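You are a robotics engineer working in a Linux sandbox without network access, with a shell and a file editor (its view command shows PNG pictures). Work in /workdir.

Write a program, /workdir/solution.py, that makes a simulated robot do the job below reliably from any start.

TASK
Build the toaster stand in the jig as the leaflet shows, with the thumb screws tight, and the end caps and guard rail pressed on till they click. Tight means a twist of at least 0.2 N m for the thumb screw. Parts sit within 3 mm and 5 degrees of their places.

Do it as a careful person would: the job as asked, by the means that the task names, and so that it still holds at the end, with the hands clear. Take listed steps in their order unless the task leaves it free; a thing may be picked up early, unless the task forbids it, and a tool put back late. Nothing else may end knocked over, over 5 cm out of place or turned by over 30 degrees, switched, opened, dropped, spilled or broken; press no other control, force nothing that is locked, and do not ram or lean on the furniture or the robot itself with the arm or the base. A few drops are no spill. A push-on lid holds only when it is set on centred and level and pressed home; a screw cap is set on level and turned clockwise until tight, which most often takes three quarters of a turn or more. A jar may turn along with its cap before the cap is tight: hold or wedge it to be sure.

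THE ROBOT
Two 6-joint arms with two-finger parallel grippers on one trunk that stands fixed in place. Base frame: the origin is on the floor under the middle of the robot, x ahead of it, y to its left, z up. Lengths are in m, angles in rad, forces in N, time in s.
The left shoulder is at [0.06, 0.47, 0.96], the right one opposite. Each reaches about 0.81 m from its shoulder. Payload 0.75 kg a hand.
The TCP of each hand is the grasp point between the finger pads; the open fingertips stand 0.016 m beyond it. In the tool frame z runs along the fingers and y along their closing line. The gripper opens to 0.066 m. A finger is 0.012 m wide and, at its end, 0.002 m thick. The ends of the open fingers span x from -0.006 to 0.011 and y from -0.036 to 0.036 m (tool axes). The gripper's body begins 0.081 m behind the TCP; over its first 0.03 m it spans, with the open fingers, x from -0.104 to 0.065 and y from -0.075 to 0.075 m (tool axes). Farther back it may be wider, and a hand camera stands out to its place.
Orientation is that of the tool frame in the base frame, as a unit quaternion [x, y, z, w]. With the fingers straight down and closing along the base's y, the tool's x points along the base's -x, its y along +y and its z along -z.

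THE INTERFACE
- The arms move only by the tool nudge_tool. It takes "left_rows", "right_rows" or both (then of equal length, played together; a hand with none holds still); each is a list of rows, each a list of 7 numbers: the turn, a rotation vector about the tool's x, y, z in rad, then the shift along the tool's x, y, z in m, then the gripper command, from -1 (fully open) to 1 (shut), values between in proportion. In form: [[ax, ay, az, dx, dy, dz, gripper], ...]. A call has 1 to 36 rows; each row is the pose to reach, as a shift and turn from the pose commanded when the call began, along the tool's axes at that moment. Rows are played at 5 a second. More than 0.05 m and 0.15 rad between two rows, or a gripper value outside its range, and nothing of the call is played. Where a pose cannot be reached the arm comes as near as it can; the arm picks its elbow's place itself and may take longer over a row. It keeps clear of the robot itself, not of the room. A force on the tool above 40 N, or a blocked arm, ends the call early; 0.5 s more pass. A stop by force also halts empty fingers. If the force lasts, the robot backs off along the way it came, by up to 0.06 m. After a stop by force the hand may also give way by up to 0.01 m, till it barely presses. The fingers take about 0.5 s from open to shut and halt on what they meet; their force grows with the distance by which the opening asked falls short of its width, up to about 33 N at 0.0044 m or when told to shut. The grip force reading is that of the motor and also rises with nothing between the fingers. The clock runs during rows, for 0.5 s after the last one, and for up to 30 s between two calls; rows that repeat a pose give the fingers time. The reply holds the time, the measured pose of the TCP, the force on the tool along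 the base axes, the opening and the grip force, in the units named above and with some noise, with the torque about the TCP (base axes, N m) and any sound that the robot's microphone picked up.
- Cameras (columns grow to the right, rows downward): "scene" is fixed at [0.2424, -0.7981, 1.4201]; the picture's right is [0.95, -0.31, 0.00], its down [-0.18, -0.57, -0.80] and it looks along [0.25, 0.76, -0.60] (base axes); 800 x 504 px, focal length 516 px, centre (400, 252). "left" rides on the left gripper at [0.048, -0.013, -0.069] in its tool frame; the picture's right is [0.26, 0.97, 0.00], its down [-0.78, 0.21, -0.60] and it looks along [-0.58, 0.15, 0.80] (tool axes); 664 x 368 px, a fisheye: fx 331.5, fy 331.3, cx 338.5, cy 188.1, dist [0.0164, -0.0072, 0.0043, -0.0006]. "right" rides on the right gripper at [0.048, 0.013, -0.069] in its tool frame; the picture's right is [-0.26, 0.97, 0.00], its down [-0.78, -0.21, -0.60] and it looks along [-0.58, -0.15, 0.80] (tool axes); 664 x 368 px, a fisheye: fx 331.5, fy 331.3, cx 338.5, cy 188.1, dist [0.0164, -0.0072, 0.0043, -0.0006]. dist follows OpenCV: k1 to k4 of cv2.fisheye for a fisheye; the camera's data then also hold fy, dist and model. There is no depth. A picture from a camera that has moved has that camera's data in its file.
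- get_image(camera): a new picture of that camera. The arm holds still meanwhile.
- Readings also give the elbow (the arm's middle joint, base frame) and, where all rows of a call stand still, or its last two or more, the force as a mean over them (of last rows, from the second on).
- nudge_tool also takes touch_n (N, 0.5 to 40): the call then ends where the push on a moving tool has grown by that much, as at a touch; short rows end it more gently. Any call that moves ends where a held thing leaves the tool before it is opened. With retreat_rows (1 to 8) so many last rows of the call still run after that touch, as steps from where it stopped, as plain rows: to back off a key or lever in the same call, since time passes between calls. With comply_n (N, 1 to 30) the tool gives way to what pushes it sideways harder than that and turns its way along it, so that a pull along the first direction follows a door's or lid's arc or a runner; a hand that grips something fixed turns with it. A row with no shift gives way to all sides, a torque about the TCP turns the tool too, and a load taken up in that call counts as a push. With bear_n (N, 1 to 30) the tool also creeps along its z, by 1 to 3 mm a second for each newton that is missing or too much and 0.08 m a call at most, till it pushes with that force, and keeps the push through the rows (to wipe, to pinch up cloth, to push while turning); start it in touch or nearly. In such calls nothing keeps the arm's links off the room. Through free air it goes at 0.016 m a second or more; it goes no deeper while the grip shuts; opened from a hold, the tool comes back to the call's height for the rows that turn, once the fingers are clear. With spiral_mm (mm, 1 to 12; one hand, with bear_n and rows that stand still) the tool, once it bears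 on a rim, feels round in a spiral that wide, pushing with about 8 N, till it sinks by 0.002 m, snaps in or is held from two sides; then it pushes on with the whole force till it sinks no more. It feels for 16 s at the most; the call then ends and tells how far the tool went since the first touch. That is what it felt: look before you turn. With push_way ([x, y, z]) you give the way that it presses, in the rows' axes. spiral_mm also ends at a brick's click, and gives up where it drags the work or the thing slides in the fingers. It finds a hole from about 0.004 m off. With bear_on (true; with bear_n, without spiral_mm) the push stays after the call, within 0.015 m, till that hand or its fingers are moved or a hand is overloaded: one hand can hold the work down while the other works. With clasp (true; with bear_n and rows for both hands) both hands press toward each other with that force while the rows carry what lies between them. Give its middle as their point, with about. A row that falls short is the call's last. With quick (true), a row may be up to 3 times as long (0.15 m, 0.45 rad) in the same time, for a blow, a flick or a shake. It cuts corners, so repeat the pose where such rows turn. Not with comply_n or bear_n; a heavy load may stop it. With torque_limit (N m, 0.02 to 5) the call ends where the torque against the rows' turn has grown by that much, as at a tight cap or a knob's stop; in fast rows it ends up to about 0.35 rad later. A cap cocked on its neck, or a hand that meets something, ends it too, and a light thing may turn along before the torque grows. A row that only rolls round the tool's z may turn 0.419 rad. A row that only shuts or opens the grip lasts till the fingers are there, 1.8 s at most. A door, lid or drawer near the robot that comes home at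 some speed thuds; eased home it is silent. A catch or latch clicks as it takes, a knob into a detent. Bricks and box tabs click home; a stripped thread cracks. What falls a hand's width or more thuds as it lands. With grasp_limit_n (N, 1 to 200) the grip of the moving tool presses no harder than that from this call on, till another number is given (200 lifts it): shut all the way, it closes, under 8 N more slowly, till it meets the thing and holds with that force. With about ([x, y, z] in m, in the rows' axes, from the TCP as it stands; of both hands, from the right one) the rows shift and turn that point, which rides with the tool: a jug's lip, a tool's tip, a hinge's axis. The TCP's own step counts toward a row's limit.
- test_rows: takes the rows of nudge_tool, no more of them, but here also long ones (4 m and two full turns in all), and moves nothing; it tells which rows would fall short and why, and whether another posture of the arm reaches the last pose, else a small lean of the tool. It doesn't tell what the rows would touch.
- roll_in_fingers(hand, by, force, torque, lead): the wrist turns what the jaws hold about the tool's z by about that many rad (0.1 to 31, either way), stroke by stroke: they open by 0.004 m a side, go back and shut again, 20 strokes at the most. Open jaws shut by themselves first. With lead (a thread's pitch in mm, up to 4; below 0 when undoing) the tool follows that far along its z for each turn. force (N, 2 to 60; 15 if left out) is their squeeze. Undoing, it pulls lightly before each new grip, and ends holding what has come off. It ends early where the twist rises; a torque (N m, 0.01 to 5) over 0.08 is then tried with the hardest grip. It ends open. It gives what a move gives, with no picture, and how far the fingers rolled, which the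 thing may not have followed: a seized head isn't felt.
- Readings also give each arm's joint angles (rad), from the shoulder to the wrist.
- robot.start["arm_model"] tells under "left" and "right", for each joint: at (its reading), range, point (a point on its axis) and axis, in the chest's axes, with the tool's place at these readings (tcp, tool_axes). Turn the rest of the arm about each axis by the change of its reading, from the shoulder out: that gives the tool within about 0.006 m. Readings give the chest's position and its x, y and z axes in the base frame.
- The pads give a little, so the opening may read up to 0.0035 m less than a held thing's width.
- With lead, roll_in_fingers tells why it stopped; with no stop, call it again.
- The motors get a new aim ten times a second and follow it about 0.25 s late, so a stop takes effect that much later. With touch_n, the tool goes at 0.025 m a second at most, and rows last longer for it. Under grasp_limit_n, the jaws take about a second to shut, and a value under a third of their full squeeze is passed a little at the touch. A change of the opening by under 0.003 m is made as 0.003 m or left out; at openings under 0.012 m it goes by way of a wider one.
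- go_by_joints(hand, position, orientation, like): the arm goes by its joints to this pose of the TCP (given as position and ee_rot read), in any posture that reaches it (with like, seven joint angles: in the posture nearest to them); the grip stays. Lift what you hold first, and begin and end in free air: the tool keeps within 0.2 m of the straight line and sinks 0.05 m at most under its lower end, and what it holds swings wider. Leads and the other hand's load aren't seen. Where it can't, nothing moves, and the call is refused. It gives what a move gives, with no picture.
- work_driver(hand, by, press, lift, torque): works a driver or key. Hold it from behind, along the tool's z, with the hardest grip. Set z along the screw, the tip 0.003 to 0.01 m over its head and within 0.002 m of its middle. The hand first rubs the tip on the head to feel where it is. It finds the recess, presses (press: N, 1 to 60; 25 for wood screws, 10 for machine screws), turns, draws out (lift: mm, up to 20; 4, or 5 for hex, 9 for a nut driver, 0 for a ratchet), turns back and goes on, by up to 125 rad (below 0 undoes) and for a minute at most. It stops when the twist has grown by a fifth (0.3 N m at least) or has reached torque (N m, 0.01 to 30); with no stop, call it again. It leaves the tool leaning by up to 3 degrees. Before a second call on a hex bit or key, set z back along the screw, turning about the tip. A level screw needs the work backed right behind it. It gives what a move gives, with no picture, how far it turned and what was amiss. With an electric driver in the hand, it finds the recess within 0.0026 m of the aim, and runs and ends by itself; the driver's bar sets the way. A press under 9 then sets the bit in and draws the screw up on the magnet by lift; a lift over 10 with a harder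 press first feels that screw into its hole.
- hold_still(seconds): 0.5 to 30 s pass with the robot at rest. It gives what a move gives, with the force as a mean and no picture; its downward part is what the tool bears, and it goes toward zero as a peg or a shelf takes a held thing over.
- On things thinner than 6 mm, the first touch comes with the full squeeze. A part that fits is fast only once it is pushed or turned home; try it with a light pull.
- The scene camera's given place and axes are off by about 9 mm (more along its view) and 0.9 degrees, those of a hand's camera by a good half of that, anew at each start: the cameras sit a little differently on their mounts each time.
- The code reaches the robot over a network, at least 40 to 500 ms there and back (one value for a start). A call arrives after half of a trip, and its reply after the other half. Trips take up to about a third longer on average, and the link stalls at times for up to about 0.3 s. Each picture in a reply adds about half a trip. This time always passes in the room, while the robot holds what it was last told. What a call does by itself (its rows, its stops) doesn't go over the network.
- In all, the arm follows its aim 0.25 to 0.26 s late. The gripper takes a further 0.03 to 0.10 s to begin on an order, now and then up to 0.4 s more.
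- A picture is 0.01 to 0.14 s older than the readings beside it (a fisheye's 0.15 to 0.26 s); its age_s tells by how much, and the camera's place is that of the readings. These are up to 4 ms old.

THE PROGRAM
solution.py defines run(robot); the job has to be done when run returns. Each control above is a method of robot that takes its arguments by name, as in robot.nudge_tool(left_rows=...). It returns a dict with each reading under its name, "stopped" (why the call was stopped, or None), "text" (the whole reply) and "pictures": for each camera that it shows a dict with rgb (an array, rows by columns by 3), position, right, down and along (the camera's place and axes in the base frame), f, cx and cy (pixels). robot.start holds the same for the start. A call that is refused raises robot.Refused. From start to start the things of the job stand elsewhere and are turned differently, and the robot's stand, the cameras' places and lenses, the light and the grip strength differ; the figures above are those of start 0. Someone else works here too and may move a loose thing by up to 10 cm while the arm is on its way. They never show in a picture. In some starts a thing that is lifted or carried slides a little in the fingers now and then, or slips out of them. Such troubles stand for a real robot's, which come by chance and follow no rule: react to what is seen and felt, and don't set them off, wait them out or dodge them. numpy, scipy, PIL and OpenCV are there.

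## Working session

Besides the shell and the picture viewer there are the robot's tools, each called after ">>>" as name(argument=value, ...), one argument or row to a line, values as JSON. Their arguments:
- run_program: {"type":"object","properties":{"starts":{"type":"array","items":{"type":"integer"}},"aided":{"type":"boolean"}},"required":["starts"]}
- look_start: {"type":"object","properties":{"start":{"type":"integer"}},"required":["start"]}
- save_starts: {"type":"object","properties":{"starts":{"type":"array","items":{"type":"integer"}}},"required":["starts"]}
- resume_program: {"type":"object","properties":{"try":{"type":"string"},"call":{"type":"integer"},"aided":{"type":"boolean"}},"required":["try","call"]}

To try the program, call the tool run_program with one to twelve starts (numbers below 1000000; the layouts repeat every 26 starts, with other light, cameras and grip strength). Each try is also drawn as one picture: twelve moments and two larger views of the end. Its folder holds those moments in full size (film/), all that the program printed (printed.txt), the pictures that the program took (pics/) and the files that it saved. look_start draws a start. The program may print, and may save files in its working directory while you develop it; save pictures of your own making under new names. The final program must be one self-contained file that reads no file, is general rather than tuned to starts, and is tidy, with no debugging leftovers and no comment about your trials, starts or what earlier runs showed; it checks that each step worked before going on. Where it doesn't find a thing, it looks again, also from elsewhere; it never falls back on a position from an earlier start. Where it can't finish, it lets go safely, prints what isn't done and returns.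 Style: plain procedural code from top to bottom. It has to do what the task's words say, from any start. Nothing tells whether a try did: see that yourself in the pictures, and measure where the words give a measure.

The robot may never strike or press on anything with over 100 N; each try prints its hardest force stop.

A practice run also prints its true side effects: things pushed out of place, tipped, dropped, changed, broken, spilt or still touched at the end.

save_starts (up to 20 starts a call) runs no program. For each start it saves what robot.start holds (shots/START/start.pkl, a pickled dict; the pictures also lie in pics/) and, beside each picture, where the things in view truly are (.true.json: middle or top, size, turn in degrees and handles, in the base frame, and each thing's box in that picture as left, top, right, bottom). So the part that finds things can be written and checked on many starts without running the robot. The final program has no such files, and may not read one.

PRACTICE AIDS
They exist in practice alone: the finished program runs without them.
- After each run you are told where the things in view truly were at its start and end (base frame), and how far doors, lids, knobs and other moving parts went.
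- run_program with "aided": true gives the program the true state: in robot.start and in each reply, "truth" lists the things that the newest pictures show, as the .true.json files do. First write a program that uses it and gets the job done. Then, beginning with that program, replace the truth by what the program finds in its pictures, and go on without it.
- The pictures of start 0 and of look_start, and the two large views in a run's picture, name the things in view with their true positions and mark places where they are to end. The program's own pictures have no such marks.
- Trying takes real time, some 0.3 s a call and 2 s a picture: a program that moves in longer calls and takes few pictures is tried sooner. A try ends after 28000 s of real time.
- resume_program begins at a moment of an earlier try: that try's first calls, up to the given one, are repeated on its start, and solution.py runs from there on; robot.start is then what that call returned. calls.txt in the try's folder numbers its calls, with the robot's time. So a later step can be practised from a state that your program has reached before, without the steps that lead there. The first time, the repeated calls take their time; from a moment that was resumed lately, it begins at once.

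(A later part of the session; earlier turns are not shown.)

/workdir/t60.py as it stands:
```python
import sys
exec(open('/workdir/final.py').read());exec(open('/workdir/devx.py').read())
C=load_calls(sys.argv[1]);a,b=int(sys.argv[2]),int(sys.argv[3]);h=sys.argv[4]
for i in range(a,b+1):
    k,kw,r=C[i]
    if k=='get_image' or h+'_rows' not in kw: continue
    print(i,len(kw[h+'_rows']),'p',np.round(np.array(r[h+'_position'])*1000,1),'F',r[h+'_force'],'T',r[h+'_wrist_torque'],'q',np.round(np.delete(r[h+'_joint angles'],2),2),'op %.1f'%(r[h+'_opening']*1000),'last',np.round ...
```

View /workdir/runs/045_start184/film.png

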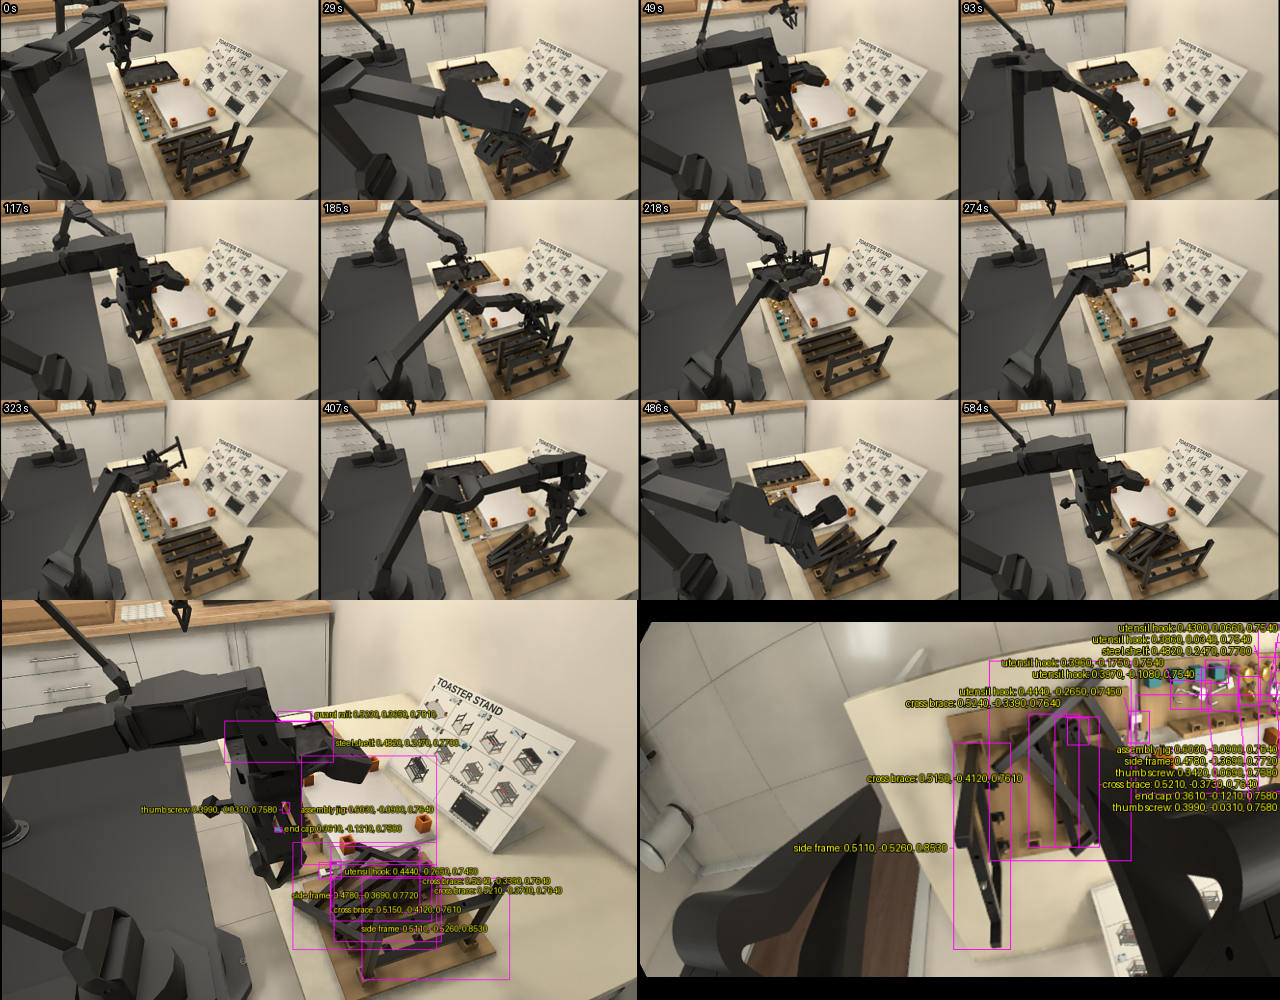

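```bash
cd /workdir && cat src/g_move.py
```

```text
# ---------------------------------------------------------------- moving
# A joint sags under weight and trails its aim by a band of friction; the aims allow for both.

SAG = np.array([0, 2.4, 2.5, 12, 4, 0]) * 1e-3
SOFTNESS = np.array([10, 5, 6, 30, 15, 30]) * 1e-3
BAND, BAND_PER_WEIGHT = np.array([2, 4.5, 6, 2.5, 3, 2.8]) * 1e-3, np.array([0, 1.2, 0, 0, 0, 0]) * 1e-3


class Trouble(Exception):
    """A step has not gone as planned."""


def grip_for(opening):
    return float(np.clip(1 - opening / 0.033, -1, 1))


def torques_from(links, force, point):
    return (np.cross(point[..., None, :] - links.points, force[..., None, :]) * links.axes).sum(-1)


def give_under(arm, force, point):
    """How far the aims must lie beyond the joints for the hand to put a force on a point."""
    return SOFTNESS * torques_from(true_links(arm), force, point)


def sag_and_band(arm, q):
    links = chain(arm, q, arm.shoulder)
    own = weight_torques(links, 0.0)
    load = 0 * own
    if arm.held:
        middle = (links.tool @ arm.held.pose @ np.append(arm.held.form.centre, 1))[..., :3]
        load = torques_from(links, -9.81 * load_of(arm) * Z, middle)
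    return SAG * own + SOFTNESS * load, BAND + BAND_PER_WEIGHT * np.abs(own + load)


def aims_for(arm, path):
    sags, bands = sag_and_band(arm, np.vstack([arm.q, path]))
    lead, before, aims = np.clip(arm.aim + sags[0] - arm.q, -bands[0], bands[0]), arm.q, []
    for q, sag, band in zip(path, sags[1:], bands[1:]):
        lead, before = np.clip(lead + 25 * (q - before), -band, band), q
        aims.append(q - sag + lead)
    return np.array(aims)


def paced(arm, corners, speed=1.0, wary=False):
    """Joint angles row by row along straight pieces, starting and ending gently; if wary, slower near things."""
    fine = np.vstack([corners[0]] + [joint_line(a, b, 0.002) for a, b in zip(corners, corners[1:])])
    if wary:
        speed = speed * np.clip(np.repeat(arm_gap(arm, fine[1::8]), 8)[:len(fine) - 1] / FAR, 0.3, 1)
    tools = chain(arm, fine, arm.shoulder).tool
    shifts = np.linalg.norm(np.diff(tools[:, :3, 3], axis=0), axis=1)
    turns = np.linalg.norm(rotvec_of(tools[1:, :3, :3] @ np.swapaxes(tools[:-1, :3, :3], 1, 2)), axis=1)
    effort = np.maximum.reduce([shifts / 0.04, turns / 0.11, np.abs(np.diff(fine, axis=0)).max(1) / 0.18]) / speed
    effort = np.concatenate([[0], np.cumsum(effort + 1e-9)])
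    pace = np.ones(int(effort[-1]) + 2)
    pace[[0, -1]] = 0.5
    at = np.cumsum(pace) / pace.sum() * effort[-1]
    return np.column_stack([np.interp(at, effort, joint) for joint in fine.T])


def rows_to(arm, aims, quick):
    """Rows for the first aims that fit into one call, and the aims that are left; long steps are halved."""
    aims, most = np.vstack([arm.aim, aims]), 2.5 if quick else 1
    for _ in range(6):
        tools = chain(arm, aims, arm.shoulder).tool
        steps = inverse(tools[:-1]) @ tools[1:]
        long = np.linalg.norm(steps[:, :3, 3], axis=1) > 0.048 * most
        long |= np.linalg.norm(rotvec_of(steps[:, :3, :3]), axis=1) > 0.135 * most
        if not long.any():
            break
        at = np.nonzero(long)[0]
        aims = np.insert(aims, at + 1, (aims[at] + aims[at + 1]) / 2, 0)
    local = inverse(tools[0]) @ tools[1:37]
    rows = np.column_stack([rotvec_of(local[:, :3, :3]), local[:, :3, 3], np.full(len(local), arm.grip)])
    rows = rows[np.cumsum(np.linalg.norm(rows[:, :3], axis=1) > 2.2) == 0]
    return rows, aims[1:len(rows) + 1], aims[len(rows) + 1:]


def play(arm, aims, free=True, **options):
    """Send the aims. After a move through free air, where the joints came to rest shows what the aim truly is."""
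    for _ in range(20):
        rows, sent, aims = rows_to(arm, aims, options.get("quick"))
        expected = arm.q
        for aim, sag, band in zip(sent, *sag_and_band(arm, sent)):
            expected = np.clip(expected, aim + sag - band, aim + sag + band)
        try:
            reply = world.robot.nudge_tool(**{arm.name + "_rows": rows.tolist()}, **options)
        except world.robot.Refused as refusal:
            raise Trouble(f"a move was refused: {refusal}") from None
        take_reading(reply)
        world.clicks += any(line.startswith("heard") and ("snap" in line or "click" in line)
                            for line in reply["text"].splitlines())
        arm.aim = arm.q.copy() if reply["stopped"] else sent[-1]
        if reply["stopped"]:
            break
        if not len(aims):
            arm.aim = arm.aim + 0.6 * free * (arm.q - expected)
            break
    for each in world.arms.values():
        if each.held and (each.opening < 0.3 * each.width - MM or each is arm and "left the tool" in str(reply["stopped"])):
            forget(each.held)
            each.held = None
            let_go(each, each.width + 2 * MARGINS[-1])
            raise Trouble("it has slipped out of the fingers")
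    return reply


def follow(arm, path, **options):
    aims = aims_for(arm, np.array(path))
    return play(arm, np.vstack([aims, aims[-1]]), **options)


def straight(A, B, pitch=0.004):
    """Poses on the straight way from one to another."""
    step = step_between(A, B)
    count = int(max(norm(step[3:]), 0.15 * norm(step[:3])) / pitch) + 1
    return np.array([moved(A, step * (k + 1) / count) for k in range(count)])


def glide(arm, *poses, speed=0.4, start=None, **options):
    """Move the tool in straight lines through the poses; False if the move was stopped."""
    corners = [arm.pose if start is None else start, *poses]
    path = [paced(arm, readings_for(arm, [A, *straight(A, B)]), speed) for A, B in zip(corners, poses)]
    return not follow(arm, np.vstack(path), **options)["stopped"]


def set_grip(arm, grip):
    arm.grip = grip
    play(arm, np.array([arm.aim]), free=False)


def off_target(arm, target, points, way):
    """How far some points of the tool are from where the target wants them: across a way at most, and along it."""
    miss = carry(arm.pose, points) - carry(target, points)
    along = miss @ way
    return np.linalg.norm(miss - along[:, None] * way, axis=1).max(), along.mean()


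def bring(arm, target, points, way, tolerance, tries=4):
    """Come to a pose along a way, again and again until some points of the tool are near enough to their places."""
    if off_target(arm, target, points, way)[0] > 0.025:
        raise Trouble("things are not where they were")
    for attempt in range(tries):
        run_up = [shifted(target, -0.004 * way)] if attempt or abs(off_target(arm, target, points, way)[1]) < 0.003 else []
        if not glide(arm, *run_up, target):
            return False
        across, along = off_target(arm, target, points, way)
        trace("bring", across / MM, along / MM)  #D
        if across < tolerance * (1 + 0.2 * attempt) and abs(along) < 2 * MM:
            break
    return True


def travel(arm, q, tries=((0.025, 400),)):
    """Go to these joint angles clear of everything; each try names the room wanted and the patience in planning."""
    for wanted, patience in tries:
        corners = route(arm, q, wanted, patience)
        if corners is not None:
            return not follow(arm, paced(arm, [arm.q, *corners], 1 - load_of(arm), wary=True))["stopped"]
    trace("no route")  #D
    return False
```

```bash
cd /workdir && python t60.py 045_start184 58 82 right | cut -c1-220; echo; python t60.py 045_start184 61 80 left | cut -c1-200; cat t90.py; python t90.py 045_start184 60 65 66 69 72 
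```

```text
58 4 p [ 589.3 -462.   916.5] F [22.5, 8.9, -8.9] T [-0.02, 0.08, -0.32] q [ 0.38  1.09  0.95 -1.44  1.88  0.48] op 33.0 last [-0.  -0.5 -0.  -0.9 -0.4 19.6] 
59 1 p [ 589.6 -462.3  916.1] F [21.4, 8.7, -3.7] T [-0.23, -0.05, -0.23] q [ 0.38  1.08  0.96 -1.44  1.88  0.48] op 14.7 last [ 0.  0. -0.  0.  0. -0.] 
60 7 p [ 589.4 -462.1  956.9] F [19.4, 7.6, -11.2] T [0.26, -0.2, 0.17] q [ 0.38  1.    0.98 -1.46  1.88  0.44] op 14.7 last [  0.6  -0.    0.    0.4 -47.4   1.6] 
62 36 p [ 412.1   57.3 1227.2] F [0.0, 0.9, 1.7] T [0.13, -0.06, -0.01] q [ 1.11  0.38  0.96 -0.68  0.7  -0.65] op 14.7 last [ -25.8 -121.8  -11.1  142.9 -273.2 -517.3] 
63 28 p [ 448.1   35.7 1121. ] F [-2.4, -0.5, -0.3] T [-0.06, -0.48, -0.18] q [ 0.72  0.46  1.16  1.09  0.78 -0.32] op 14.5 last [-49.1  -7.2 111.3  56.3  85.9  45.1] 
64 28 p [ 439.4    6.4 1066.9] F [1.1, 1.7, 0.9] T [-0.3, -0.04, -0.18] q [0.61 0.55 1.26 1.44 1.09 1.44] op 14.5 last [  0.7  21.  119.5  37.8 -47.2 -10.9] 
65 28 p [524.6  53.9 961.1] F [-19.1, -14.3, 1.9] T [-0.08, 0.13, 0.29] q [0.6  1.04 0.87 1.78 1.03 2.73] op 14.5 last [  4.3  16.2  86.  -87.9  92.5  56.8] 
74 8 p [526.7  57.3 945.6] F [-17.6, -11.9, -0.7] T [-0.01, 0.22, -0.31] q [0.61 1.04 0.88 1.76 0.98 2.77] op 14.5 last [ -5.8   7.5  -3.2  -3.1 -17.1   1.8] 
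76 11 p [527.7  56.  944.2] F [-16.9, -11.2, 0.8] T [0.0, 0.2, -0.31] q [0.61 1.04 0.9  1.78 0.98 2.76] op 14.7 last [ -1.1   6.4  -7.7  -4.5 -52.6  -3.9] 
77 10 p [523.8  59.3 943.1] F [-13.1, -8.9, -0.7] T [-0.02, 0.2, -0.28] q [0.62 1.04 0.9  1.77 0.97 2.76] op 14.7 last [ -1.2   5.7  -8.4  -8.1 -54.7  -0.5] 
78 9 p [525.9  58.1 941.7] F [-11.3, -7.2, 1.2] T [0.05, 0.22, -0.3] q [0.62 1.04 0.92 1.79 0.97 2.75] op 14.7 last [ -0.7   6.1  -7.8  -1.7 -55.   -6.4] 
79 10 p [520.8  56.7 941.8] F [-17.9, -13.7, 2.0] T [0.16, 0.28, 0.19] q [0.62 1.02 0.95 1.81 0.98 2.73] op 14.7 last [ -2.1   5.1  -8.   -4.1 -38.5  -0.6] 
80 10 p [526.1  56.5 941.1] F [-2.2, -1.3, -1.0] T [-0.03, 0.21, -0.28] q [0.62 1.02 0.96 1.82 0.95 2.74] op 14.7 last [ -1.3   5.4  -9.3  -2.2 -57.3  -1.2] 
81 11 p [519.6  63.7 939. ] F [-13.5, -10.1, -0.1] T [-0.03, 0.21, -0.3] q [0.64 1.01 0.96 1.82 0.93 2.77] op 14.7 last [ -1.    4.  -10.4  -6.4 -57.   -3.3] 
82 10 p [520.5  63.9 939. ] F [-9.9, -5.2, 0.3] T [-0.03, 0.2, -0.3] q [0.64 1.01 0.97 1.84 0.92 2.76] op 14.7 last [ -0.4   4.1 -11.8  -1.2 -59.1 -10.9] 

68 14 p [561.  175.5 935.9] F [5.4, -2.4, -5.6] T [0.05, 0.03, -0.02] q [ 0.5   0.51  1.34  0.13  0.8  -1.9 ] op 52.7 last [ -21.5   12.3  -41.6   97.3  -15.8 -112.8] 
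69 1 p [561.3 175.3 936.4] F [6.3, -3.3, -5.5] T [0.13, 0.12, -0.03] q [ 0.5   0.51  1.34  0.13  0.8  -1.91] op 65.7 last [ 0.  0. -0.  0.  0.  0.] 
71 26 p [473.8 107.2 896.7] F [8.1, -7.9, -4.4] T [0.07, 0.01, -0.03] q [0.71 0.41 1.71 0.07 0.37 0.46] op 65.7 last [  -2.7   -9.8 -122.7 -113.4  -36.5   26.3] 
72 4 p [464.4 103.5 893.7] F [10.9, -9.5, -3.8] T [0.21, 0.18, -0.09] q [0.73 0.4  1.75 0.06 0.33 0.68] op 65.7 last [  0.8  -0.4 -11.2   9.5  -5.4   0.6] 
75 16 p [ 277.   488.5 1097.9] F [8.7, 0.0, 4.3] T [0.14, -0.26, 0.05] q [-0.16 -0.47  1.9   0.08  1.7  -0.14] op 65.7 last [ -23.1   27.1   -0.6   34.1  236.3 -410.1] 
# t90.py RUN calls... : raw pictures (zoomed centre) 
import sys
exec(open('/workdir/final.py').read());exec(open('/workdir/devx.py').read())
run=sys.argv[1];C=load_calls(run);ims=[]
for i in map(int,sys.argv[2:]):
    k,kw,r=C[i]
    print(i,k,kw if k=='get_image' else '')
    if k!='get_image': continue
    v=picture_of.__globals__['np'].array(r['pictures'][kw['camera']]['rgb'])
    im=v[:,:,::-1].copy();im=cv2.resize(im,None,fx=1.3,fy=1.3,interpolation=cv2.INTER_CUBIC)
    cv2.putText(im,f'{i}',(5,20),0,.6,(255,0,255),2);ims.append(im)
sheet(ims,cols=2)
60 nudge_tool 
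65 nudge_tool 
66 get_image {'camera': 'right'}
69 nudge_tool 
72 nudge_tool 
```

```bash
cd /workdir && awk '$1>=929 && $1<=965' runs/045_start191/log.txt | grep -v CK | cut -c1-170 | head -50; grep PLAN runs/045_start191/log.txt | awk '{print $1,$4,$5,$6}' | head -70 | tr '\n' ';'
```

```text
929 2575/652 PLAN frame 8 direct 3.91 r t90 az-92 m9 [ 62   3 162] -> r t90 az90 m9 [ 62   3 162] left side frame 0
932 2581/653 before frame 8 (0.73 663) 
933 2583/653 bring 0.77 -1.20
934 2583/653 before frame 8 (0.74 652) 
935 2584/653 bring 0.98 0.22
936 2586/653 shut 14.7 of 15.0
937 2588/653 lifted 14.7
938 2589/653 held far 0.75 402.0 [0.6 -0.3 -5.4 0.5 7.8 1.0]
938 2589/653 held 0.72 495.0 [0.0 0.0 0.0 -0.0 -0.1 -0.1] op 14.7
938 2589/653 view right (0.74 398) 
938 2589/653 PLAN frame 8 direct 4.28 r t89 az-92 m5 [ 62   2 162] -> r t90 az95 m9 [ 62   2 162] left side frame 0
946 2621/655 held far 0.76 989.0 [1.9 0.1 8.5 -2.6 15.3 -1.1]
946 2621/655 held 0.50 837.0 [0.6 -5.2 0.3 -1.0 0.9 -0.3] op 14.7
946 2621/655 view right (0.76 540) 
946 2621/655 view left (0.76 465) 
946 2621/655 doubt 0.53
946 2621/655 doubt 0.53
946 2621/655 TROUBLE it has turned in the fingers
946 2621/655 PLAN frame 8 direct 1.66 r t91 az95 m5 [ 62   3 163] -> r t88 az86 m9 [ 62   3 163] left side frame 0
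947 2623/655 !! nudge_tool stopped in row 4 (right hand): the force on the tool passed its limit at 40 N (the readings are from after the stop); the commanded pose is now
949 2627/655 !! nudge_tool stopped in row 4 (right hand): the force on the tool passed its limit at 40 N (the readings are from after the stop); the commanded pose is now
949 2627/655 TROUBLE there is no way there
949 2627/655 PLAN frame 8 direct 1.63 r t90 az93 m5 [ 62   3 163] -> r t88 az86 m9 [ 62   3 163] left side frame 0
950 2629/655 !! nudge_tool stopped in row 3 (right hand): the force on the tool passed its limit at 40 N (the readings are from after the stop); the commanded pose is now
951 2630/655 !! nudge_tool stopped in row 3 (right hand): the force on the tool passed its limit at 40 N (the readings are from after the stop); the commanded pose is now
951 2630/655 TROUBLE there is no way there
951 2630/655 PLAN frame 8 direct 1.59 r t91 az92 m5 [ 62   3 163] -> r t88 az86 m9 [ 62   3 163] left side frame 0
952 2632/655 !! nudge_tool stopped in row 3 (right hand): the force on the tool passed its limit at 40 N (the readings are from after the stop); the commanded pose is now
953 2634/655 !! nudge_tool stopped in row 4 (right hand): the force on the tool passed its limit at 40 N (the readings are from after the stop); the commanded pose is now
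953 2634/655 TROUBLE there is no way there
953 2634/656 PLAN frame 8 direct 1.58 r t91 az91 m5 [ 62   3 163] -> r t88 az86 m9 [ 62   3 163] left side frame 0
954 2636/656 !! nudge_tool stopped in row 4 (right hand): the force on the tool passed its limit at 40 N (the readings are from after the stop); the commanded pose is now
955 2637/656 !! nudge_tool stopped in row 3 (right hand): the force on the tool passed its limit at 40 N (the readings are from after the stop); the commanded pose is now
955 2637/656 TROUBLE there is no way there
955 2637/656 PLAN none
956 2640/656 !! nudge_tool stopped in row 6 (right hand): the force on the tool passed its limit at 40 N (the readings are from after the stop); the commanded pose is now
957 2645/658 !! nudge_tool stopped in row 4 (right hand): the force on the tool passed its limit at 40 N (the readings are from after the stop); the commanded pose is now
957 2645/658 TROUBLE there is no way there
957 2645/658 PLAN none
958 2648/659 !! nudge_tool stopped in row 3 (right hand): the force on the tool passed its limit at 40 N (the readings are from after the stop); the commanded pose is now
959 2656/662 !! nudge_tool stopped in row 3 (right hand): the force on the tool passed its limit at 40 N (the readings are from after the stop); the commanded pose is now
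959 2656/662 TROUBLE there is no way there
959 2656/662 PLAN none
960 2661/663 !! nudge_tool stopped in row 6 (right hand): the force on the tool passed its limit at 40 N (the readings are from after the stop); the commanded pose is now
961 2666/665 !! nudge_tool stopped in row 3 (right hand): the force on the tool passed its limit at 40 N (the readings are from after the stop); the commanded pose is now
961 2666/665 TROUBLE there is no way there
961 2666/665 PLAN none
962 2670/666 !! nudge_tool stopped in row 5 (right hand): the force on the tool passed its limit at 40 N (the readings are from after the stop); the commanded pose is now
963 2676/668 !! nudge_tool stopped in row 7 (right hand): the force on the tool passed its limit at 40 N (the readings are from after the stop); the commanded pose is now
963 2676/668 TROUBLE there is no way there
41 draw 1.94 l;53 none  ;53 none  ;53 none  ;53 hook 27 rake;70 hook 29 rake;85 hook 30 rake;99 hook 31 rake;112 hook 32 rake;127 hook 33 rake;142 hook 34 rake;156 hook 35 rake;172 hook 36 rake;187 hook 37 rake;201 hook 38 rake;218 hook 39 rake;232 hook 40 rake;246 hook 41 rake;260 hook 42 rake;276 hook 43 rake;292 hook 44 rake;307 hook 45 rake;321 hook 46 rake;335 hook 47 rake;351 hook 48 rake;366 hook 49 rake;379 hook 50 rake;395 hook 51 rake;410 hook 52 rake;425 hook 53 rake;439 hook 54 rake;453 hook 55 rake;467 none  ;475 hook 56 rake;490 hook 57 rake;505 hook 58 rake;521 hook 59 rake;537 hook 60 rake;554 hook 61 rake;571 hook 62 rake;586 hook 63 rake;600 hook 64 rake;614 hook 65 rake;627 hook 66 rake;640 hook 67 rake;656 hook 68 rake;670 hook 69 rake;684 hook 70 rake;700 hook 71 rake;714 hook 72 rake;729 hook 73 rake;743 hook 74 rake;758 hook 75 rake;773 hook 76 rake;787 hook 77 rake;801 hook 78 rake;816 hook 79 rake;831 hook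 80 rake;848 hook 81 rake;863 hook 82 rake;877 hook 83 rake;891 hook 84 rake;907 hook 85 rake;924 hook 86 rake;929 frame 8 direct;938 frame 8 direct;946 frame 8 direct;949 frame 8 direct;951 frame 8 direct;953 frame 8 direct;
```

```bash
cd /workdir && sed -n 1,125p src/d_arms.py; for r in 187 203 205 182 206 190 201; do echo == $r; grep -E "PLAN frame|held.*far|held 0" runs/045_start$r/log.txt | awk '/PLAN frame/{n++} n>=1 && n<=2' | cut -c1-150 | head -6; done
```

```text
# ---------------------------------------------------------------- the arms

LOW = np.array([-3.0, -1.7, 0.42, -2.85, 0.15, -3.0])
HIGH = np.array([3.0, 1.24, 3.05, 2.85, 2.16, 3.0])
UPPER_ARM = np.array([0.0596, 0, 0.3])
FOREARM, HAND_LENGTH = 0.3, 0.2


def spin(angle, axis):
    """Turns by one or many angles about y (axis 1) or z (axis 2)."""
    R = np.zeros(np.shape(angle) + (3, 3))
    i, j = (axis + 1) % 3, (axis + 2) % 3
    R[..., axis, axis] = 1
    R[..., i, i] = R[..., j, j] = np.cos(angle)
    R[..., j, i] = np.sin(angle)
    R[..., i, j] = -np.sin(angle)
    return R


def chain(arm, q, shoulder):
    """The links of an arm for one or many sets of joint angles."""
    q = np.asarray(q)
    upper = spin(arm.sign * q[..., 0], 2) @ spin(q[..., 1], 1)
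    fore = upper @ spin(q[..., 2], 1)
    bent = fore @ spin(arm.sign * q[..., 3], 2) @ spin(q[..., 4], 1)
    elbow = shoulder + upper @ UPPER_ARM
    wrist = elbow + FOREARM * fore[..., 2]
    tool = np.zeros(q.shape[:-1] + (4, 4))
    tool[..., :3, :3] = bent @ spin(arm.sign * q[..., 5], 2)
    tool[..., :3, 3] = wrist + HAND_LENGTH * bent[..., 2]
    tool[..., 3, 3] = 1
    axes = [arm.sign * Z + 0 * elbow, upper[..., 1], upper[..., 1], arm.sign * fore[..., 2], bent[..., 1],
            arm.sign * bent[..., 2]]
    points = [shoulder + 0 * elbow] * 2 + [elbow] + [wrist] * 3
    return Record(upper=upper, fore=fore, shoulder=shoulder, elbow=elbow, wrist=wrist, tool=tool,
                  axes=np.stack(axes, -2), points=np.stack(points, -2))


def joint_rates(links):
    """How the tool turns and shifts with each joint."""
    return np.vstack([links.axes.T, np.cross(links.axes, links.tool[:3, 3] - links.points).T])


def joints_for(arm, T, shoulder):
    """Joint angles for one or many poses of the tool; a pose out of reach gets a negative elbow angle."""
    w = T[..., :3, 3] - HAND_LENGTH * T[..., :3, 2] - shoulder
    upper = norm(UPPER_ARM)
    cosine = ((w ** 2).sum(-1) - upper ** 2 - FOREARM ** 2) / (2 * upper * FOREARM)
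    bend = np.arccos(np.clip(cosine, -1, 1))
    crook = np.arctan2(UPPER_ARM[0], UPPER_ARM[2])
    waist = np.arctan2(w[..., 1], w[..., 0])
    lean = np.arctan2(np.hypot(w[..., 0], w[..., 1]), w[..., 2]) - crook
    lean -= np.arctan2(FOREARM * np.sin(bend), upper + FOREARM * np.cos(bend))
    M = np.swapaxes(spin(waist, 2) @ spin(lean + bend + crook, 1), -1, -2) @ T[..., :3, :3]
    return np.stack([arm.sign * waist, lean, np.where(cosine > 1, 1 - cosine, bend + crook),
                     arm.sign * np.arctan2(M[..., 1, 2], M[..., 0, 2]), np.arccos(np.clip(M[..., 2, 2], -1, 1)),
                     arm.sign * np.arctan2(M[..., 2, 1], -M[..., 2, 0])], -1)


def weight_torques(links, load):
    """The torques that the links' weights and a load at the fingers put on the joints."""
    along = links.tool[..., :3, 2]
    masses = [(1, 0.79, links.shoulder + 0.68 * (links.elbow - links.shoulder)),
              (2, 0.73, links.elbow + 0.63 * (links.wrist - links.elbow)),
              (4, 0.76, links.wrist + 0.09 * along), (4, load, links.tool[..., :3, 3])]
    total = 0
    for last, mass, centre in masses:
        lever = np.cross(centre[..., None, :] - links.points, -Z)
        total = total + 9.81 * mass * (lever * links.axes).sum(-1) * (np.arange(6) <= last)
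    return total


# The errors of an arm: offsets of its joints, their give under weight, the shift of its shoulder,
# and a small turn and shift of the tool that fades and comes anew as the arm moves.
OFFSETS, GIVE, SHIFT, DRIFT = slice(0, 6), slice(6, 12), slice(12, 15), slice(15, 21)
DRIFT_SIZE = np.array([0.15 * DEG] * 3 + [0.7 * MM] * 3)
ERROR_SIZE = np.concatenate([np.array([1.2, 1, 1.2, 2.5, 2.5, 3]) * DEG, np.array([0, 0.1, 0.2, 0.3, 0.3, 0]) * DEG,
                             [7 * MM] * 3, DRIFT_SIZE])


def load_of(arm):
    return arm.held.mass * arm.borne if arm.held else 0.0


def joint_errors(arm, q):
    return arm.errors[OFFSETS] + arm.errors[GIVE] * weight_torques(chain(arm, q, arm.shoulder), load_of(arm))


def true_shoulder(arm):
    return arm.shoulder + arm.errors[SHIFT]


def true_links(arm, q=None):
    """The links where they truly are at these readings of the joints, by default the present ones."""
    q = arm.q if q is None else q
    links = chain(arm, q + joint_errors(arm, q), true_shoulder(arm))
    links.tool[..., :3, :3] = turn(arm.errors[DRIFT][:3]) @ links.tool[..., :3, :3]
    links.tool[..., :3, 3] += arm.errors[DRIFT][3:]
    return links


def readings_for(arm, T):
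    """The readings of the joints at which the tool truly has these poses."""
    T = np.array(T)
    T[..., :3, :3] = turn(-arm.errors[DRIFT][:3]) @ T[..., :3, :3]
    T[..., :3, 3] -= arm.errors[DRIFT][3:]
    q = joints_for(arm, T, true_shoulder(arm))
    return q - joint_errors(arm, q)


def leeway(q):
    """How far joint angles are from the nearest limit; negative beyond it."""
    return np.minimum(q - LOW, HIGH - q).min(-1)


def read_joints(arm, reading):
    """The joint angles, made sharper by the finer readings of the tool's pose."""
    q = np.delete(reading[arm.name + "_joint angles"], 2).astype(float)
    links = chain(arm, q, arm.shoulder)
    tool = pose(reading[arm.name + "_position"], Rotation.from_quat(reading[arm.name + "_ee_rot"]).as_matrix())
    weight = np.array([1.0] * 3 + [7.0] * 3)
    rates = joint_rates(links) * weight[:, None]
    return q + np.linalg.solve(rates.T @ rates + np.eye(6), rates.T @ (weight * step_between(links.tool, tool)))
== 187
71 366/69 PLAN frame 8 direct 4.01 r t90 az-90 m9 [ 68   3 162] -> r t90 az90 m9 [ 68   3 162] left side frame 0
80 379/70 held 0.81 220.0 [-0.0 -0.0 0.0 0.0 0.0 -0.1] op 14.6
80 379/70 PLAN frame 8 direct 3.53 r t89 az-89 m5 [ 68   2 162] -> r t91 az90 m9 [ 68   2 162] left side frame 0
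90 420/72 held far 0.75 713.0 [2.2 0.4 0.5 -3.1 6.9 1.7]
90 420/72 held 0.68 717.0 [-0.5 -0.4 0.1 0.2 -0.3 0.8] op 14.6
== 203
51 249/34 PLAN frame 8 direct 3.83 r t90 az-90 m9 [ 68   3 162] -> r t90 az90 m9 [ 68   3 162] left side frame 0
59 263/34 held 0.80 254.0 [-0.0 -0.0 -0.0 -0.0 0.0 -0.0] op 14.6
59 264/34 PLAN frame 8 direct 3.38 r t89 az-90 m5 [ 68   4 162] -> r t90 az90 m9 [ 68   4 162] left side frame 0
68 312/37 held far 0.72 727.0 [1.7 0.7 0.6 -2.0 4.7 -0.3]
68 312/37 held 0.71 732.0 [-0.5 -0.1 0.1 0.5 -0.3 1.1] op 14.6
== 205
90 380/62 PLAN frame 7 direct 3.79 r t90 az-90 m9 [ 68   3 162] -> r t90 az90 m9 [ 68   3 162] left side frame 0
99 393/62 held 0.85 192.0 [-0.1 -0.0 -0.0 0.0 0.0 -0.1] op 14.5
99 393/62 PLAN frame 7 direct 3.38 r t89 az-89 m5 [ 69   4 162] -> r t90 az90 m9 [ 69   4 162] left side frame 0
107 429/64 held 0.79 686.0 [-0.7 0.4 0.2 0.6 -0.4 0.6] op 14.5
== 182
52 246/34 PLAN frame 8 hand over 4.82 r t10 az2 m9 [-13   0 166] -> l t86 az-102 m9 [ 26  -2 162]  0
61 259/34 held 0.77 288.0 [-0.0 0.0 0.0 -0.0 -0.0 -0.0] op 14.6
61 260/35 PLAN frame 8 hand over 4.68 r t10 az-0 m5 [-13   0 165] -> l t95 az-105 m9 [ 26  -1 162]  0
64 271/35 held 0.83 287.0 [-0.1 0.3 -0.1 0.4 -0.3 -0.5] op 14.6
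81 306/36 held 0.75 399.0 [0.0 0.0 0.0 0.0 0.0 0.0] op 14.8
== 206
55 276/39 PLAN frame 8 hand over 4.86 r t90 az-75 m9 [-20   4 162] -> l t92 az-74 m9 [ 21  -4 162]  0
64 291/40 held 0.82 270.0 [-0.1 -0.0 -0.0 0.0 -0.0 -0.1] op 14.7
64 292/40 PLAN frame 8 hand over 4.99 r t90 az-75 m5 [-19   4 162] -> l t95 az-100 m9 [ 26  -2 162]  0
67 309/41 held far 0.72 272.0 [0.2 -0.3 -0.2 1.1 0.6 -0.2]
67 309/41 held 0.71 273.0 [-0.3 -0.3 -0.0 0.7 -0.2 0.2] op 14.7
81 346/42 held 0.75 235.0 [0.0 0.0 0.0 0.0 0.0 0.0] op 14.7
== 190
55 248/34 PLAN frame 8 direct 3.74 r t90 az-90 m9 [ 62   3 162] -> r t90 az90 m9 [ 62   3 162] left side frame 0
64 270/34 held 0.80 416.0 [0.0 0.0 0.0 0.0 0.0 0.0] op 14.7
64 270/35 PLAN frame 8 direct 3.39 r t90 az-90 m5 [ 63   7 163] -> r t91 az92 m9 [ 63   7 163] left side frame 0
70 320/40 held 0.76 720.0 [1.3 -1.2 0.3 -0.8 -0.8 2.9] op 14.7
== 201
92 356/44 PLAN frame 8 hand over 5.12 r t10 az-2 m9 [ 17   0 166] -> l t90 az-124 m9 [ 64  -4 162]  0
100 370/45 held 0.80 263.0 [-0.0 0.0 0.0 -0.0 0.0 -0.0] op 14.6
100 370/45 PLAN frame 8 hand over 5.12 r t10 az-2 m5 [ 18   0 165] -> l t95 az-112 m9 [ 64  -4 162]  0
103 379/45 held 0.75 263.0 [0.3 -0.2 0.1 0.0 0.1 -0.1] op 14.6
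114 404/46 held far 0.68 372.0 [-0.1 0.9 0.7 -1.0 -2.5 -1.0]
114 404/46 held 0.71 356.0 [-0.0 0.0 -0.0 0.0 0.0 0.0] op 15.0
```

```bash
cd /workdir && python t90.py 045_start184 61 66 67 70 73 >/dev/null; python t60.py 045_start184 83 135 right | cut -c1-170; python t60.py 045_start191 938 952 right | cut -c1-170
```

```text
83 36 p [519.3  64.8 936.6] F [-9.0, -6.1, 0.2] T [-0.05, 0.24, -0.26] q [0.64 1.01 0.99 1.88 0.92 2.73] op 14.7 last [  -2.4    1.8 -115.5 -149.7 -121.    45.6] 
84 36 p [521.6  69.7 941.3] F [-1.9, -1.3, -0.8] T [-0.08, 0.25, -0.27] q [0.66 1.01 0.99 1.93 0.9  2.71] op 14.7 last [-12.3  -9.8 -93.3 -62.9 -48.1  46.5] 
85 36 p [518.8  69.  935. ] F [-4.9, -3.4, -0.3] T [0.11, 0.02, -0.07] q [0.66 1.01 1.01 1.96 0.9  2.66] op 14.7 last [ -2.8  -9.9 -97.4 -90.9 -78.1  36.6] 
86 36 p [521.7  71.4 935.5] F [-4.0, -3.1, -0.8] T [0.0, -0.03, -0.22] q [0.67 1.01 1.02 1.99 0.87 2.65] op 14.7 last [ -22.1  -14.5 -120.3 -125.9 -104.3   60.7] 
87 36 p [521.7  69.7 936.9] F [-0.1, -0.3, 0.1] T [0.13, 0.07, 0.23] q [0.66 1.01 1.02 1.98 0.88 2.66] op 14.7 last [ -4.9  -9.9 -66.9 -73.7 -70.5  25.5] 
88 36 p [522.5  72.6 944. ] F [-2.5, -1.1, 0.1] T [0.17, 0.31, 0.1] q [0.66 1.   1.   1.96 0.87 2.36] op 14.7 last [  2.   -0.9 -54.3 -15.5 -68.2   6.7] 
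89 36 p [521.4  73.4 942.2] F [-0.2, 0.9, -0.9] T [-0.07, 0.32, -0.27] q [0.67 1.   1.   1.96 0.86 2.38] op 14.7 last [  -9.7    2.4 -120.    -1.9 -182.5   25.9] 
90 36 p [511.8  81.8 933.3] F [0.8, 1.8, -0.9] T [-0.25, 0.12, -0.2] q [0.68 1.   0.97 1.78 0.83 2.17] op 14.7 last [-13.  -19.5 -92.4 -17.  -25.1  17.2] 
91 33 p [507.8  81.4 924.8] F [-11.8, -9.3, -0.6] T [-0.08, 0.29, -0.26] q [0.69 1.   1.   1.82 0.83 2.17] op 14.7 last [  -3.   -19.  -121.3    4.3 -102.4  -63.5] 
92 32 p [505.   84.  925.6] F [3.9, 3.6, -0.8] T [-0.19, 0.12, 0.03] q [0.69 1.   0.99 1.79 0.82 2.13] op 14.7 last [   3.   -21.8 -121.7  -48.6 -156.6  -12.2] 
93 32 p [503.6  80.1 926.9] F [1.6, -0.2, 0.3] T [-0.18, 0.13, -0.02] q [0.68 1.   0.99 1.78 0.86 2.14] op 14.7 last [  15.7 -117.2  -41.1  -70.5  -21.8 -440.3] 
94 32 p [500.1  73.8 916.5] F [-11.2, -10.2, 0.1] T [-0.07, 0.14, 0.26] q [0.67 1.   1.02 1.77 0.88 2.17] op 14.7 last [   8.1 -118.3  -36.9  -71.5  -17.8 -532.4] 
95 34 p [496.3  80.1 919.5] F [-3.2, -0.7, -0.2] T [-0.16, 0.21, -0.27] q [0.69 1.   1.   1.76 0.87 2.22] op 14.7 last [ -19.4  -43.3 -114.2  -48.4  -97.8  -15.2] 
96 35 p [500.6  85.6 926.7] F [1.1, 2.5, 0.4] T [-0.06, 0.34, -0.26] q [0.7  1.   1.   1.83 0.84 2.18] op 14.7 last [  -6.2  -31.2 -119.2  -44.1  -78.5   25.9] 
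97 36 p [501.6  83.8 925.2] F [5.1, 4.6, -1.6] T [-0.14, 0.23, -0.02] q [0.69 1.   1.   1.8  0.83 2.24] op 14.7 last [ -16.3  -35.9 -110.6  -26.6 -155.9  -17.8] 
98 36 p [501.3  85.2 922.6] F [-3.1, -2.7, 1.2] T [0.1, 0.29, -0.02] q [0.7  1.   1.   1.8  0.82 2.05] op 14.7 last [  -7.6   -1.6 -123.    44.3 -119.7   -4.6] 
99 32 p [480.  100.9 908. ] F [5.0, 5.6, -0.8] T [-0.2, 0.06, -0.19] q [0.74 0.99 1.   1.68 0.77 1.99] op 14.7 last [ -10.7  -25.9 -120.3  -19.8 -151.3   51.4] 
100 32 p [479.2  98.8 904.7] F [-4.1, -3.5, -0.7] T [-0.12, 0.16, 0.09] q [0.74 0.99 1.   1.67 0.78 2.02] op 14.7 last [ -21.9  -50.9 -111.1    9.2  -36.   -64.6] 
101 21 p [480.5 100.9 913.1] F [3.7, 2.6, -0.6] T [0.11, 0.41, 0.23] q [0.74 0.99 0.98 1.65 0.78 2.14] op 14.7 last [  6.6   7.3  39.1  74.2 -10.9 -55.7] 
102 26 p [480.1 100.1 910.3] F [-1.2, -1.7, -1.1] T [0.2, 0.38, 0.26] q [0.74 0.99 1.   1.68 0.78 2.15] op 14.7 last [  6.7   7.2  33.2  69.9 -14.9 -55.9] 
103 25 p [482.2 100.4 912.4] F [4.1, 4.3, -1.5] T [-0.07, 0.23, 0.15] q [0.74 0.99 0.99 1.67 0.77 2.25] op 14.7 last [  6.4   6.6  31.8  68.5 -16.7 -55.1] 
104 24 p [486.   97.5 914.9] F [3.2, 2.8, -2.4] T [0.19, 0.29, 0.2] q [0.73 0.99 0.99 1.7  0.78 2.27] op 14.7 last [  8.1   6.6  25.1  75.8 -43.  -61. ] 
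105 21 p [494.6  88.7 919.3] F [3.7, 1.5, -0.6] T [0.11, 0.17, 0.29] q [0.71 0.99 0.99 1.69 0.8  2.35] op 14.7 last [  5.9   5.4  24.3  60.2 -24.3 -50.5] 
106 22 p [498.   91.9 922.3] F [-5.2, -2.8, -0.6] T [0.05, 0.16, -0.29] q [0.71 0.99 0.98 1.72 0.77 2.36] op 14.7 last [  6.8   5.3  18.4  57.1 -53.3 -46.3] 
107 21 p [496.7  97.1 934.9] F [5.4, 4.2, -1.4] T [-0.11, 0.11, 0.11] q [0.72 0.98 0.93 1.64 0.78 2.47] op 14.7 last [  6.9   3.5  16.7  52.8 -53.7 -47.6] 
108 27 p [498.4  94.8 940.8] F [0.1, 0.1, -0.2] T [0.17, 0.35, 0.19] q [0.71 0.98 0.93 1.65 0.8  2.34] op 14.7 last [  7.4   4.9  16.1  47.7 -40.9 -51.6] 
109 17 p [498.8  96.7 940.6] F [-4.6, -2.8, -0.4] T [-0.02, 0.28, -0.29] q [0.72 0.98 0.94 1.69 0.78 2.37] op 14.7 last [  4.6   4.6  24.3  36.7  -9.6 -42.4] 
110 19 p [500.2  97.7 942.2] F [-4.7, -3.4, -0.7] T [0.09, 0.27, -0.09] q [0.72 0.98 0.95 1.74 0.77 2.37] op 14.7 last [  5.6   3.9  19.6  46.5 -34.3 -48.3] 
111 32 p [490.6 102.9 935.9] F [1.0, 2.6, -0.2] T [-0.24, 0.1, -0.17] q [0.73 0.98 0.94 1.66 0.76 2.27] op 14.7 last [  -4.2  -20.9 -119.7  -35.4 -104.6    3.1] 
112 29 p [480.4 109.4 922.3] F [-2.4, -2.7, 0.0] T [-0.19, 0.11, 0.0] q [0.76 0.98 0.93 1.51 0.73 1.87] op 14.7 last [  -5.3  -16.8 -121.1    9.   -58.8   10.7] 
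113 29 p [480.6 105.1 913.7] F [-7.2, -7.1, -0.1] T [-0.2, 0.14, 0.08] q [0.75 0.98 0.95 1.5  0.73 1.86] op 14.7 last [   0.2  -53.6 -111.3   53.5   51.5 -246.8] 
114 29 p [476.1 111.2 916.4] F [4.2, 3.6, -1.2] T [-0.15, 0.15, 0.12] q [0.77 0.98 0.93 1.48 0.71 1.67] op 14.7 last [  -2.3   -6.7 -121.6   79.4  -67.3   -2.9] 
115 29 p [484.  101.4 906.8] F [-14.1, -12.2, 1.4] T [-0.22, 0.04, -0.15] q [0.75 0.98 0.95 1.45 0.71 1.64] op 14.7 last [ -11.1  -46.6 -114.   120.3  107.  -307. ] 
116 31 p [476.1 105.2 896.4] F [-8.3, -7.0, 0.5] T [-0.23, 0.08, -0.18] q [0.77 0.98 0.96 1.4  0.69 1.7 ] op 14.7 last [ -16.6  -38.  -118.1   99.2 -111.4  -53.3] 
117 29 p [476.8  99.1 885.4] F [-10.9, -11.1, 1.3] T [-0.25, 0.07, 0.02] q [0.76 0.98 0.97 1.36 0.69 1.68] op 14.7 last [   9.4  -58.3 -108.1   -4.4  -45.3 -288.9] 
118 30 p [468.4  98.8 872.7] F [-9.4, -8.3, -1.0] T [-0.2, 0.17, 0.13] q [0.77 0.98 1.   1.34 0.68 1.69] op 14.7 last [  13.   -76.3  -97.7  -23.3  -39.5 -298. ] 
119 32 p [464.2  86.4 866. ] F [-11.4, -11.0, 0.4] T [-0.19, 0.17, 0.25] q [0.75 0.98 1.01 1.29 0.75 1.69] op 14.7 last [  79.6  -82.5  -49.9  -96.3  -39.3 -465.3] 
120 36 p [459.5  76.6 856.9] F [-10.6, -9.4, 0.0] T [-0.28, 0.24, 0.25] q [0.74 0.98 1.03 1.28 0.8  1.69] op 14.5 last [  67.3  -89.8  -31.6 -180.4   55.9 -520.9] 
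121 31 p [454.6  78.9 855.4] F [-8.6, -7.5, 2.1] T [-0.3, -0.03, -0.13] q [0.74 0.97 1.03 1.26 0.8  1.69] op 14.5 last [  10.   -55.8 -107.4   12.3  -56.1 -143.8] 
122 36 p [450.8  70.2 856.3] F [5.3, 4.1, -0.9] T [-0.27, 0.21, 0.3] q [0.73 0.97 1.03 1.25 0.86 1.69] op 14.5 last [  49.5  -65.9  -39.7 -120.3  -31.  -326.8] 
123 32 p [441.   66.3 858.7] F [2.7, 1.6, -1.2] T [-0.27, 0.2, 0.24] q [0.73 0.96 1.04 1.22 0.92 1.71] op 14.5 last [  67.4  -97.7  -28.2 -137.9  -51.6 -447. ] 
124 36 p [ 509.1 -360.7  932.7] F [-13.8, -5.7, -0.5] T [0.04, 0.19, -0.2] q [ 0.44  0.79  0.94 -0.52  1.95  0.84] op 14.5 last [  51.6  -86.5  -37.9 -149.    33.2 -416.6
125 23 p [ 588.1 -461.7  961.2] F [-22.7, -8.3, -0.1] T [0.21, -0.17, 0.26] q [ 0.36  1.07  0.75 -1.36  1.98  0.32] op 14.5 last [  41.5  -17.   -11.5 -115.7  -58.7   21.
126 8 p [ 592.  -462.   921.1] F [-22.4, -7.6, 3.9] T [-0.04, 0.1, -0.24] q [ 0.36  1.17  0.7  -1.36  1.97  0.34] op 14.5 last [ 1.1 -0.4 -1.  -2.7 42.7  3.8] 
127 1 p [ 592.2 -462.5  920.9] F [-14.1, -3.7, 3.8] T [0.05, 0.09, -0.29] q [ 0.36  1.17  0.69 -1.36  1.97  0.33] op 50.4 last [-0. -0.  0. -0. -0.  0.] 
128 9 p [ 592.7 -440.2  924.5] F [-22.2, -10.6, 4.0] T [0.24, 0.02, 0.27] q [ 0.39  1.22  0.56 -1.37  2.02  0.27] op 50.4 last [ -1.    0.6  -0.2   2.5  -1.8 -42.9] 
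129 36 p [ 552.5 -398.9  996.6] F [22.5, 11.0, 1.5] T [-0.19, 0.07, -0.2] q [ 0.44  0.77  0.87 -0.89  1.91 -0.69] op 50.4 last [-25.8 -18.8 -57.8  46.7 -77.3 -43.4] 
130 10 p [ 526.  -375.7 1023. ] F [20.4, 9.2, 2.3] T [-0.13, -0.03, -0.04] q [ 0.46  0.62  0.97 -0.71  1.88 -1.07] op 50.4 last [ -2.5 -11.  -23.   21.   19.3 -32.5] 
131 1 p [ 525.9 -375.6 1023.1] F [13.4, 5.3, 0.0] T [-0.06, -0.12, 0.08] q [ 0.46  0.62  0.97 -0.71  1.88 -1.07] op 65.9 last [0. 0. 0. 0. 0. 0.] 
133 17 p [ 531.1 -539.8 1021.2] F [10.3, 1.6, -1.4] T [-0.09, -0.04, -0.03] q [-0.04  0.57  0.91 -0.27  1.85 -2.48] op 65.9 last [  0.4 -31.5 -57.4 118.  -24.7 112.5] 
135 30 p [ 374.4 -621.7 1024.3] F [9.8, -9.5, 1.8] T [0.06, 0.2, 0.21] q [-0.74  0.2   1.58  0.54  1.79 -1.2 ] op 65.9 last [  5.9 -62.3  97.9 -60.7 158.7  49.1] 
939 32 p [ 512.9    7.1 1107.7] F [11.8, 18.3, -5.2] T [-0.1, -0.14, -0.21] q [ 0.96  0.46  1.3  -1.47  0.5  -1.84] op 14.7 last [  78.4   90.7   31.2  -57.7  146.  -443.
940 30 p [ 455.3   55.5 1060.5] F [-10.7, -14.2, -6.4] T [-0.05, -0.22, 0.03] q [ 0.94  0.47  1.21 -0.08  0.44 -1.07] op 14.7 last [ -0.  -37.5 115.6 -47.8 -85.2 -10.7] 
941 28 p [ 429.6  107.  1128.3] F [-12.9, -12.2, -3.8] T [-0.11, 0.04, -0.08] q [ 0.87  0.54  1.1   1.32  0.49 -0.26] op 14.7 last [-28.6 -25.  115.3 -75.2 -42.3 -16.1] 
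942 17 p [507.4  84.  977.8] F [-15.9, -11.5, 2.1] T [-0.27, 0.13, -0.16] q [ 0.66  1.05  0.83  1.87  1.   -0.33] op 14.7 last [ -17.    11.7   29.    -3.8 -170.1   20.9]
947 9 p [507.4  86.2 958.7] F [-10.0, -6.8, -1.3] T [-0.21, 0.04, -0.13] q [ 0.67  1.06  0.86  1.86  0.96 -0.31] op 14.7 last [ 2.  -8.7 -2.4  4.6 14.5  1.1] 
949 11 p [508.6  84.4 961.2] F [-9.0, -7.1, -1.9] T [0.14, 0.22, 0.05] q [ 0.67  1.06  0.86  1.88  0.97 -0.3 ] op 14.7 last [-2.8 -6.8 -6.8 10.  54.  -0.9] 
950 10 p [506.8  87.4 958.1] F [-14.2, -10.2, -0.3] T [-0.03, 0.21, -0.24] q [ 0.68  1.06  0.88  1.91  0.96 -0.31] op 14.7 last [-1.9 -7.1 -8.1  9.7 51.5  0. ] 
951 10 p [510.4  83.7 954.8] F [-13.9, -10.5, 1.6] T [-0.08, 0.24, -0.24] q [ 0.67  1.06  0.89  1.92  0.96 -0.32] op 14.7 last [-1.6 -6.4 -9.1  9.3 54.9 -2.5] 
952 10 p [511.   83.  953.6] F [-9.4, -7.5, 0.7] T [0.28, 0.22, 0.16] q [ 0.67  1.06  0.9   1.93  0.96 -0.31] op 14.7 last [-1.3 -5.3 -9.6 16.3 56.6  3. ] 
```

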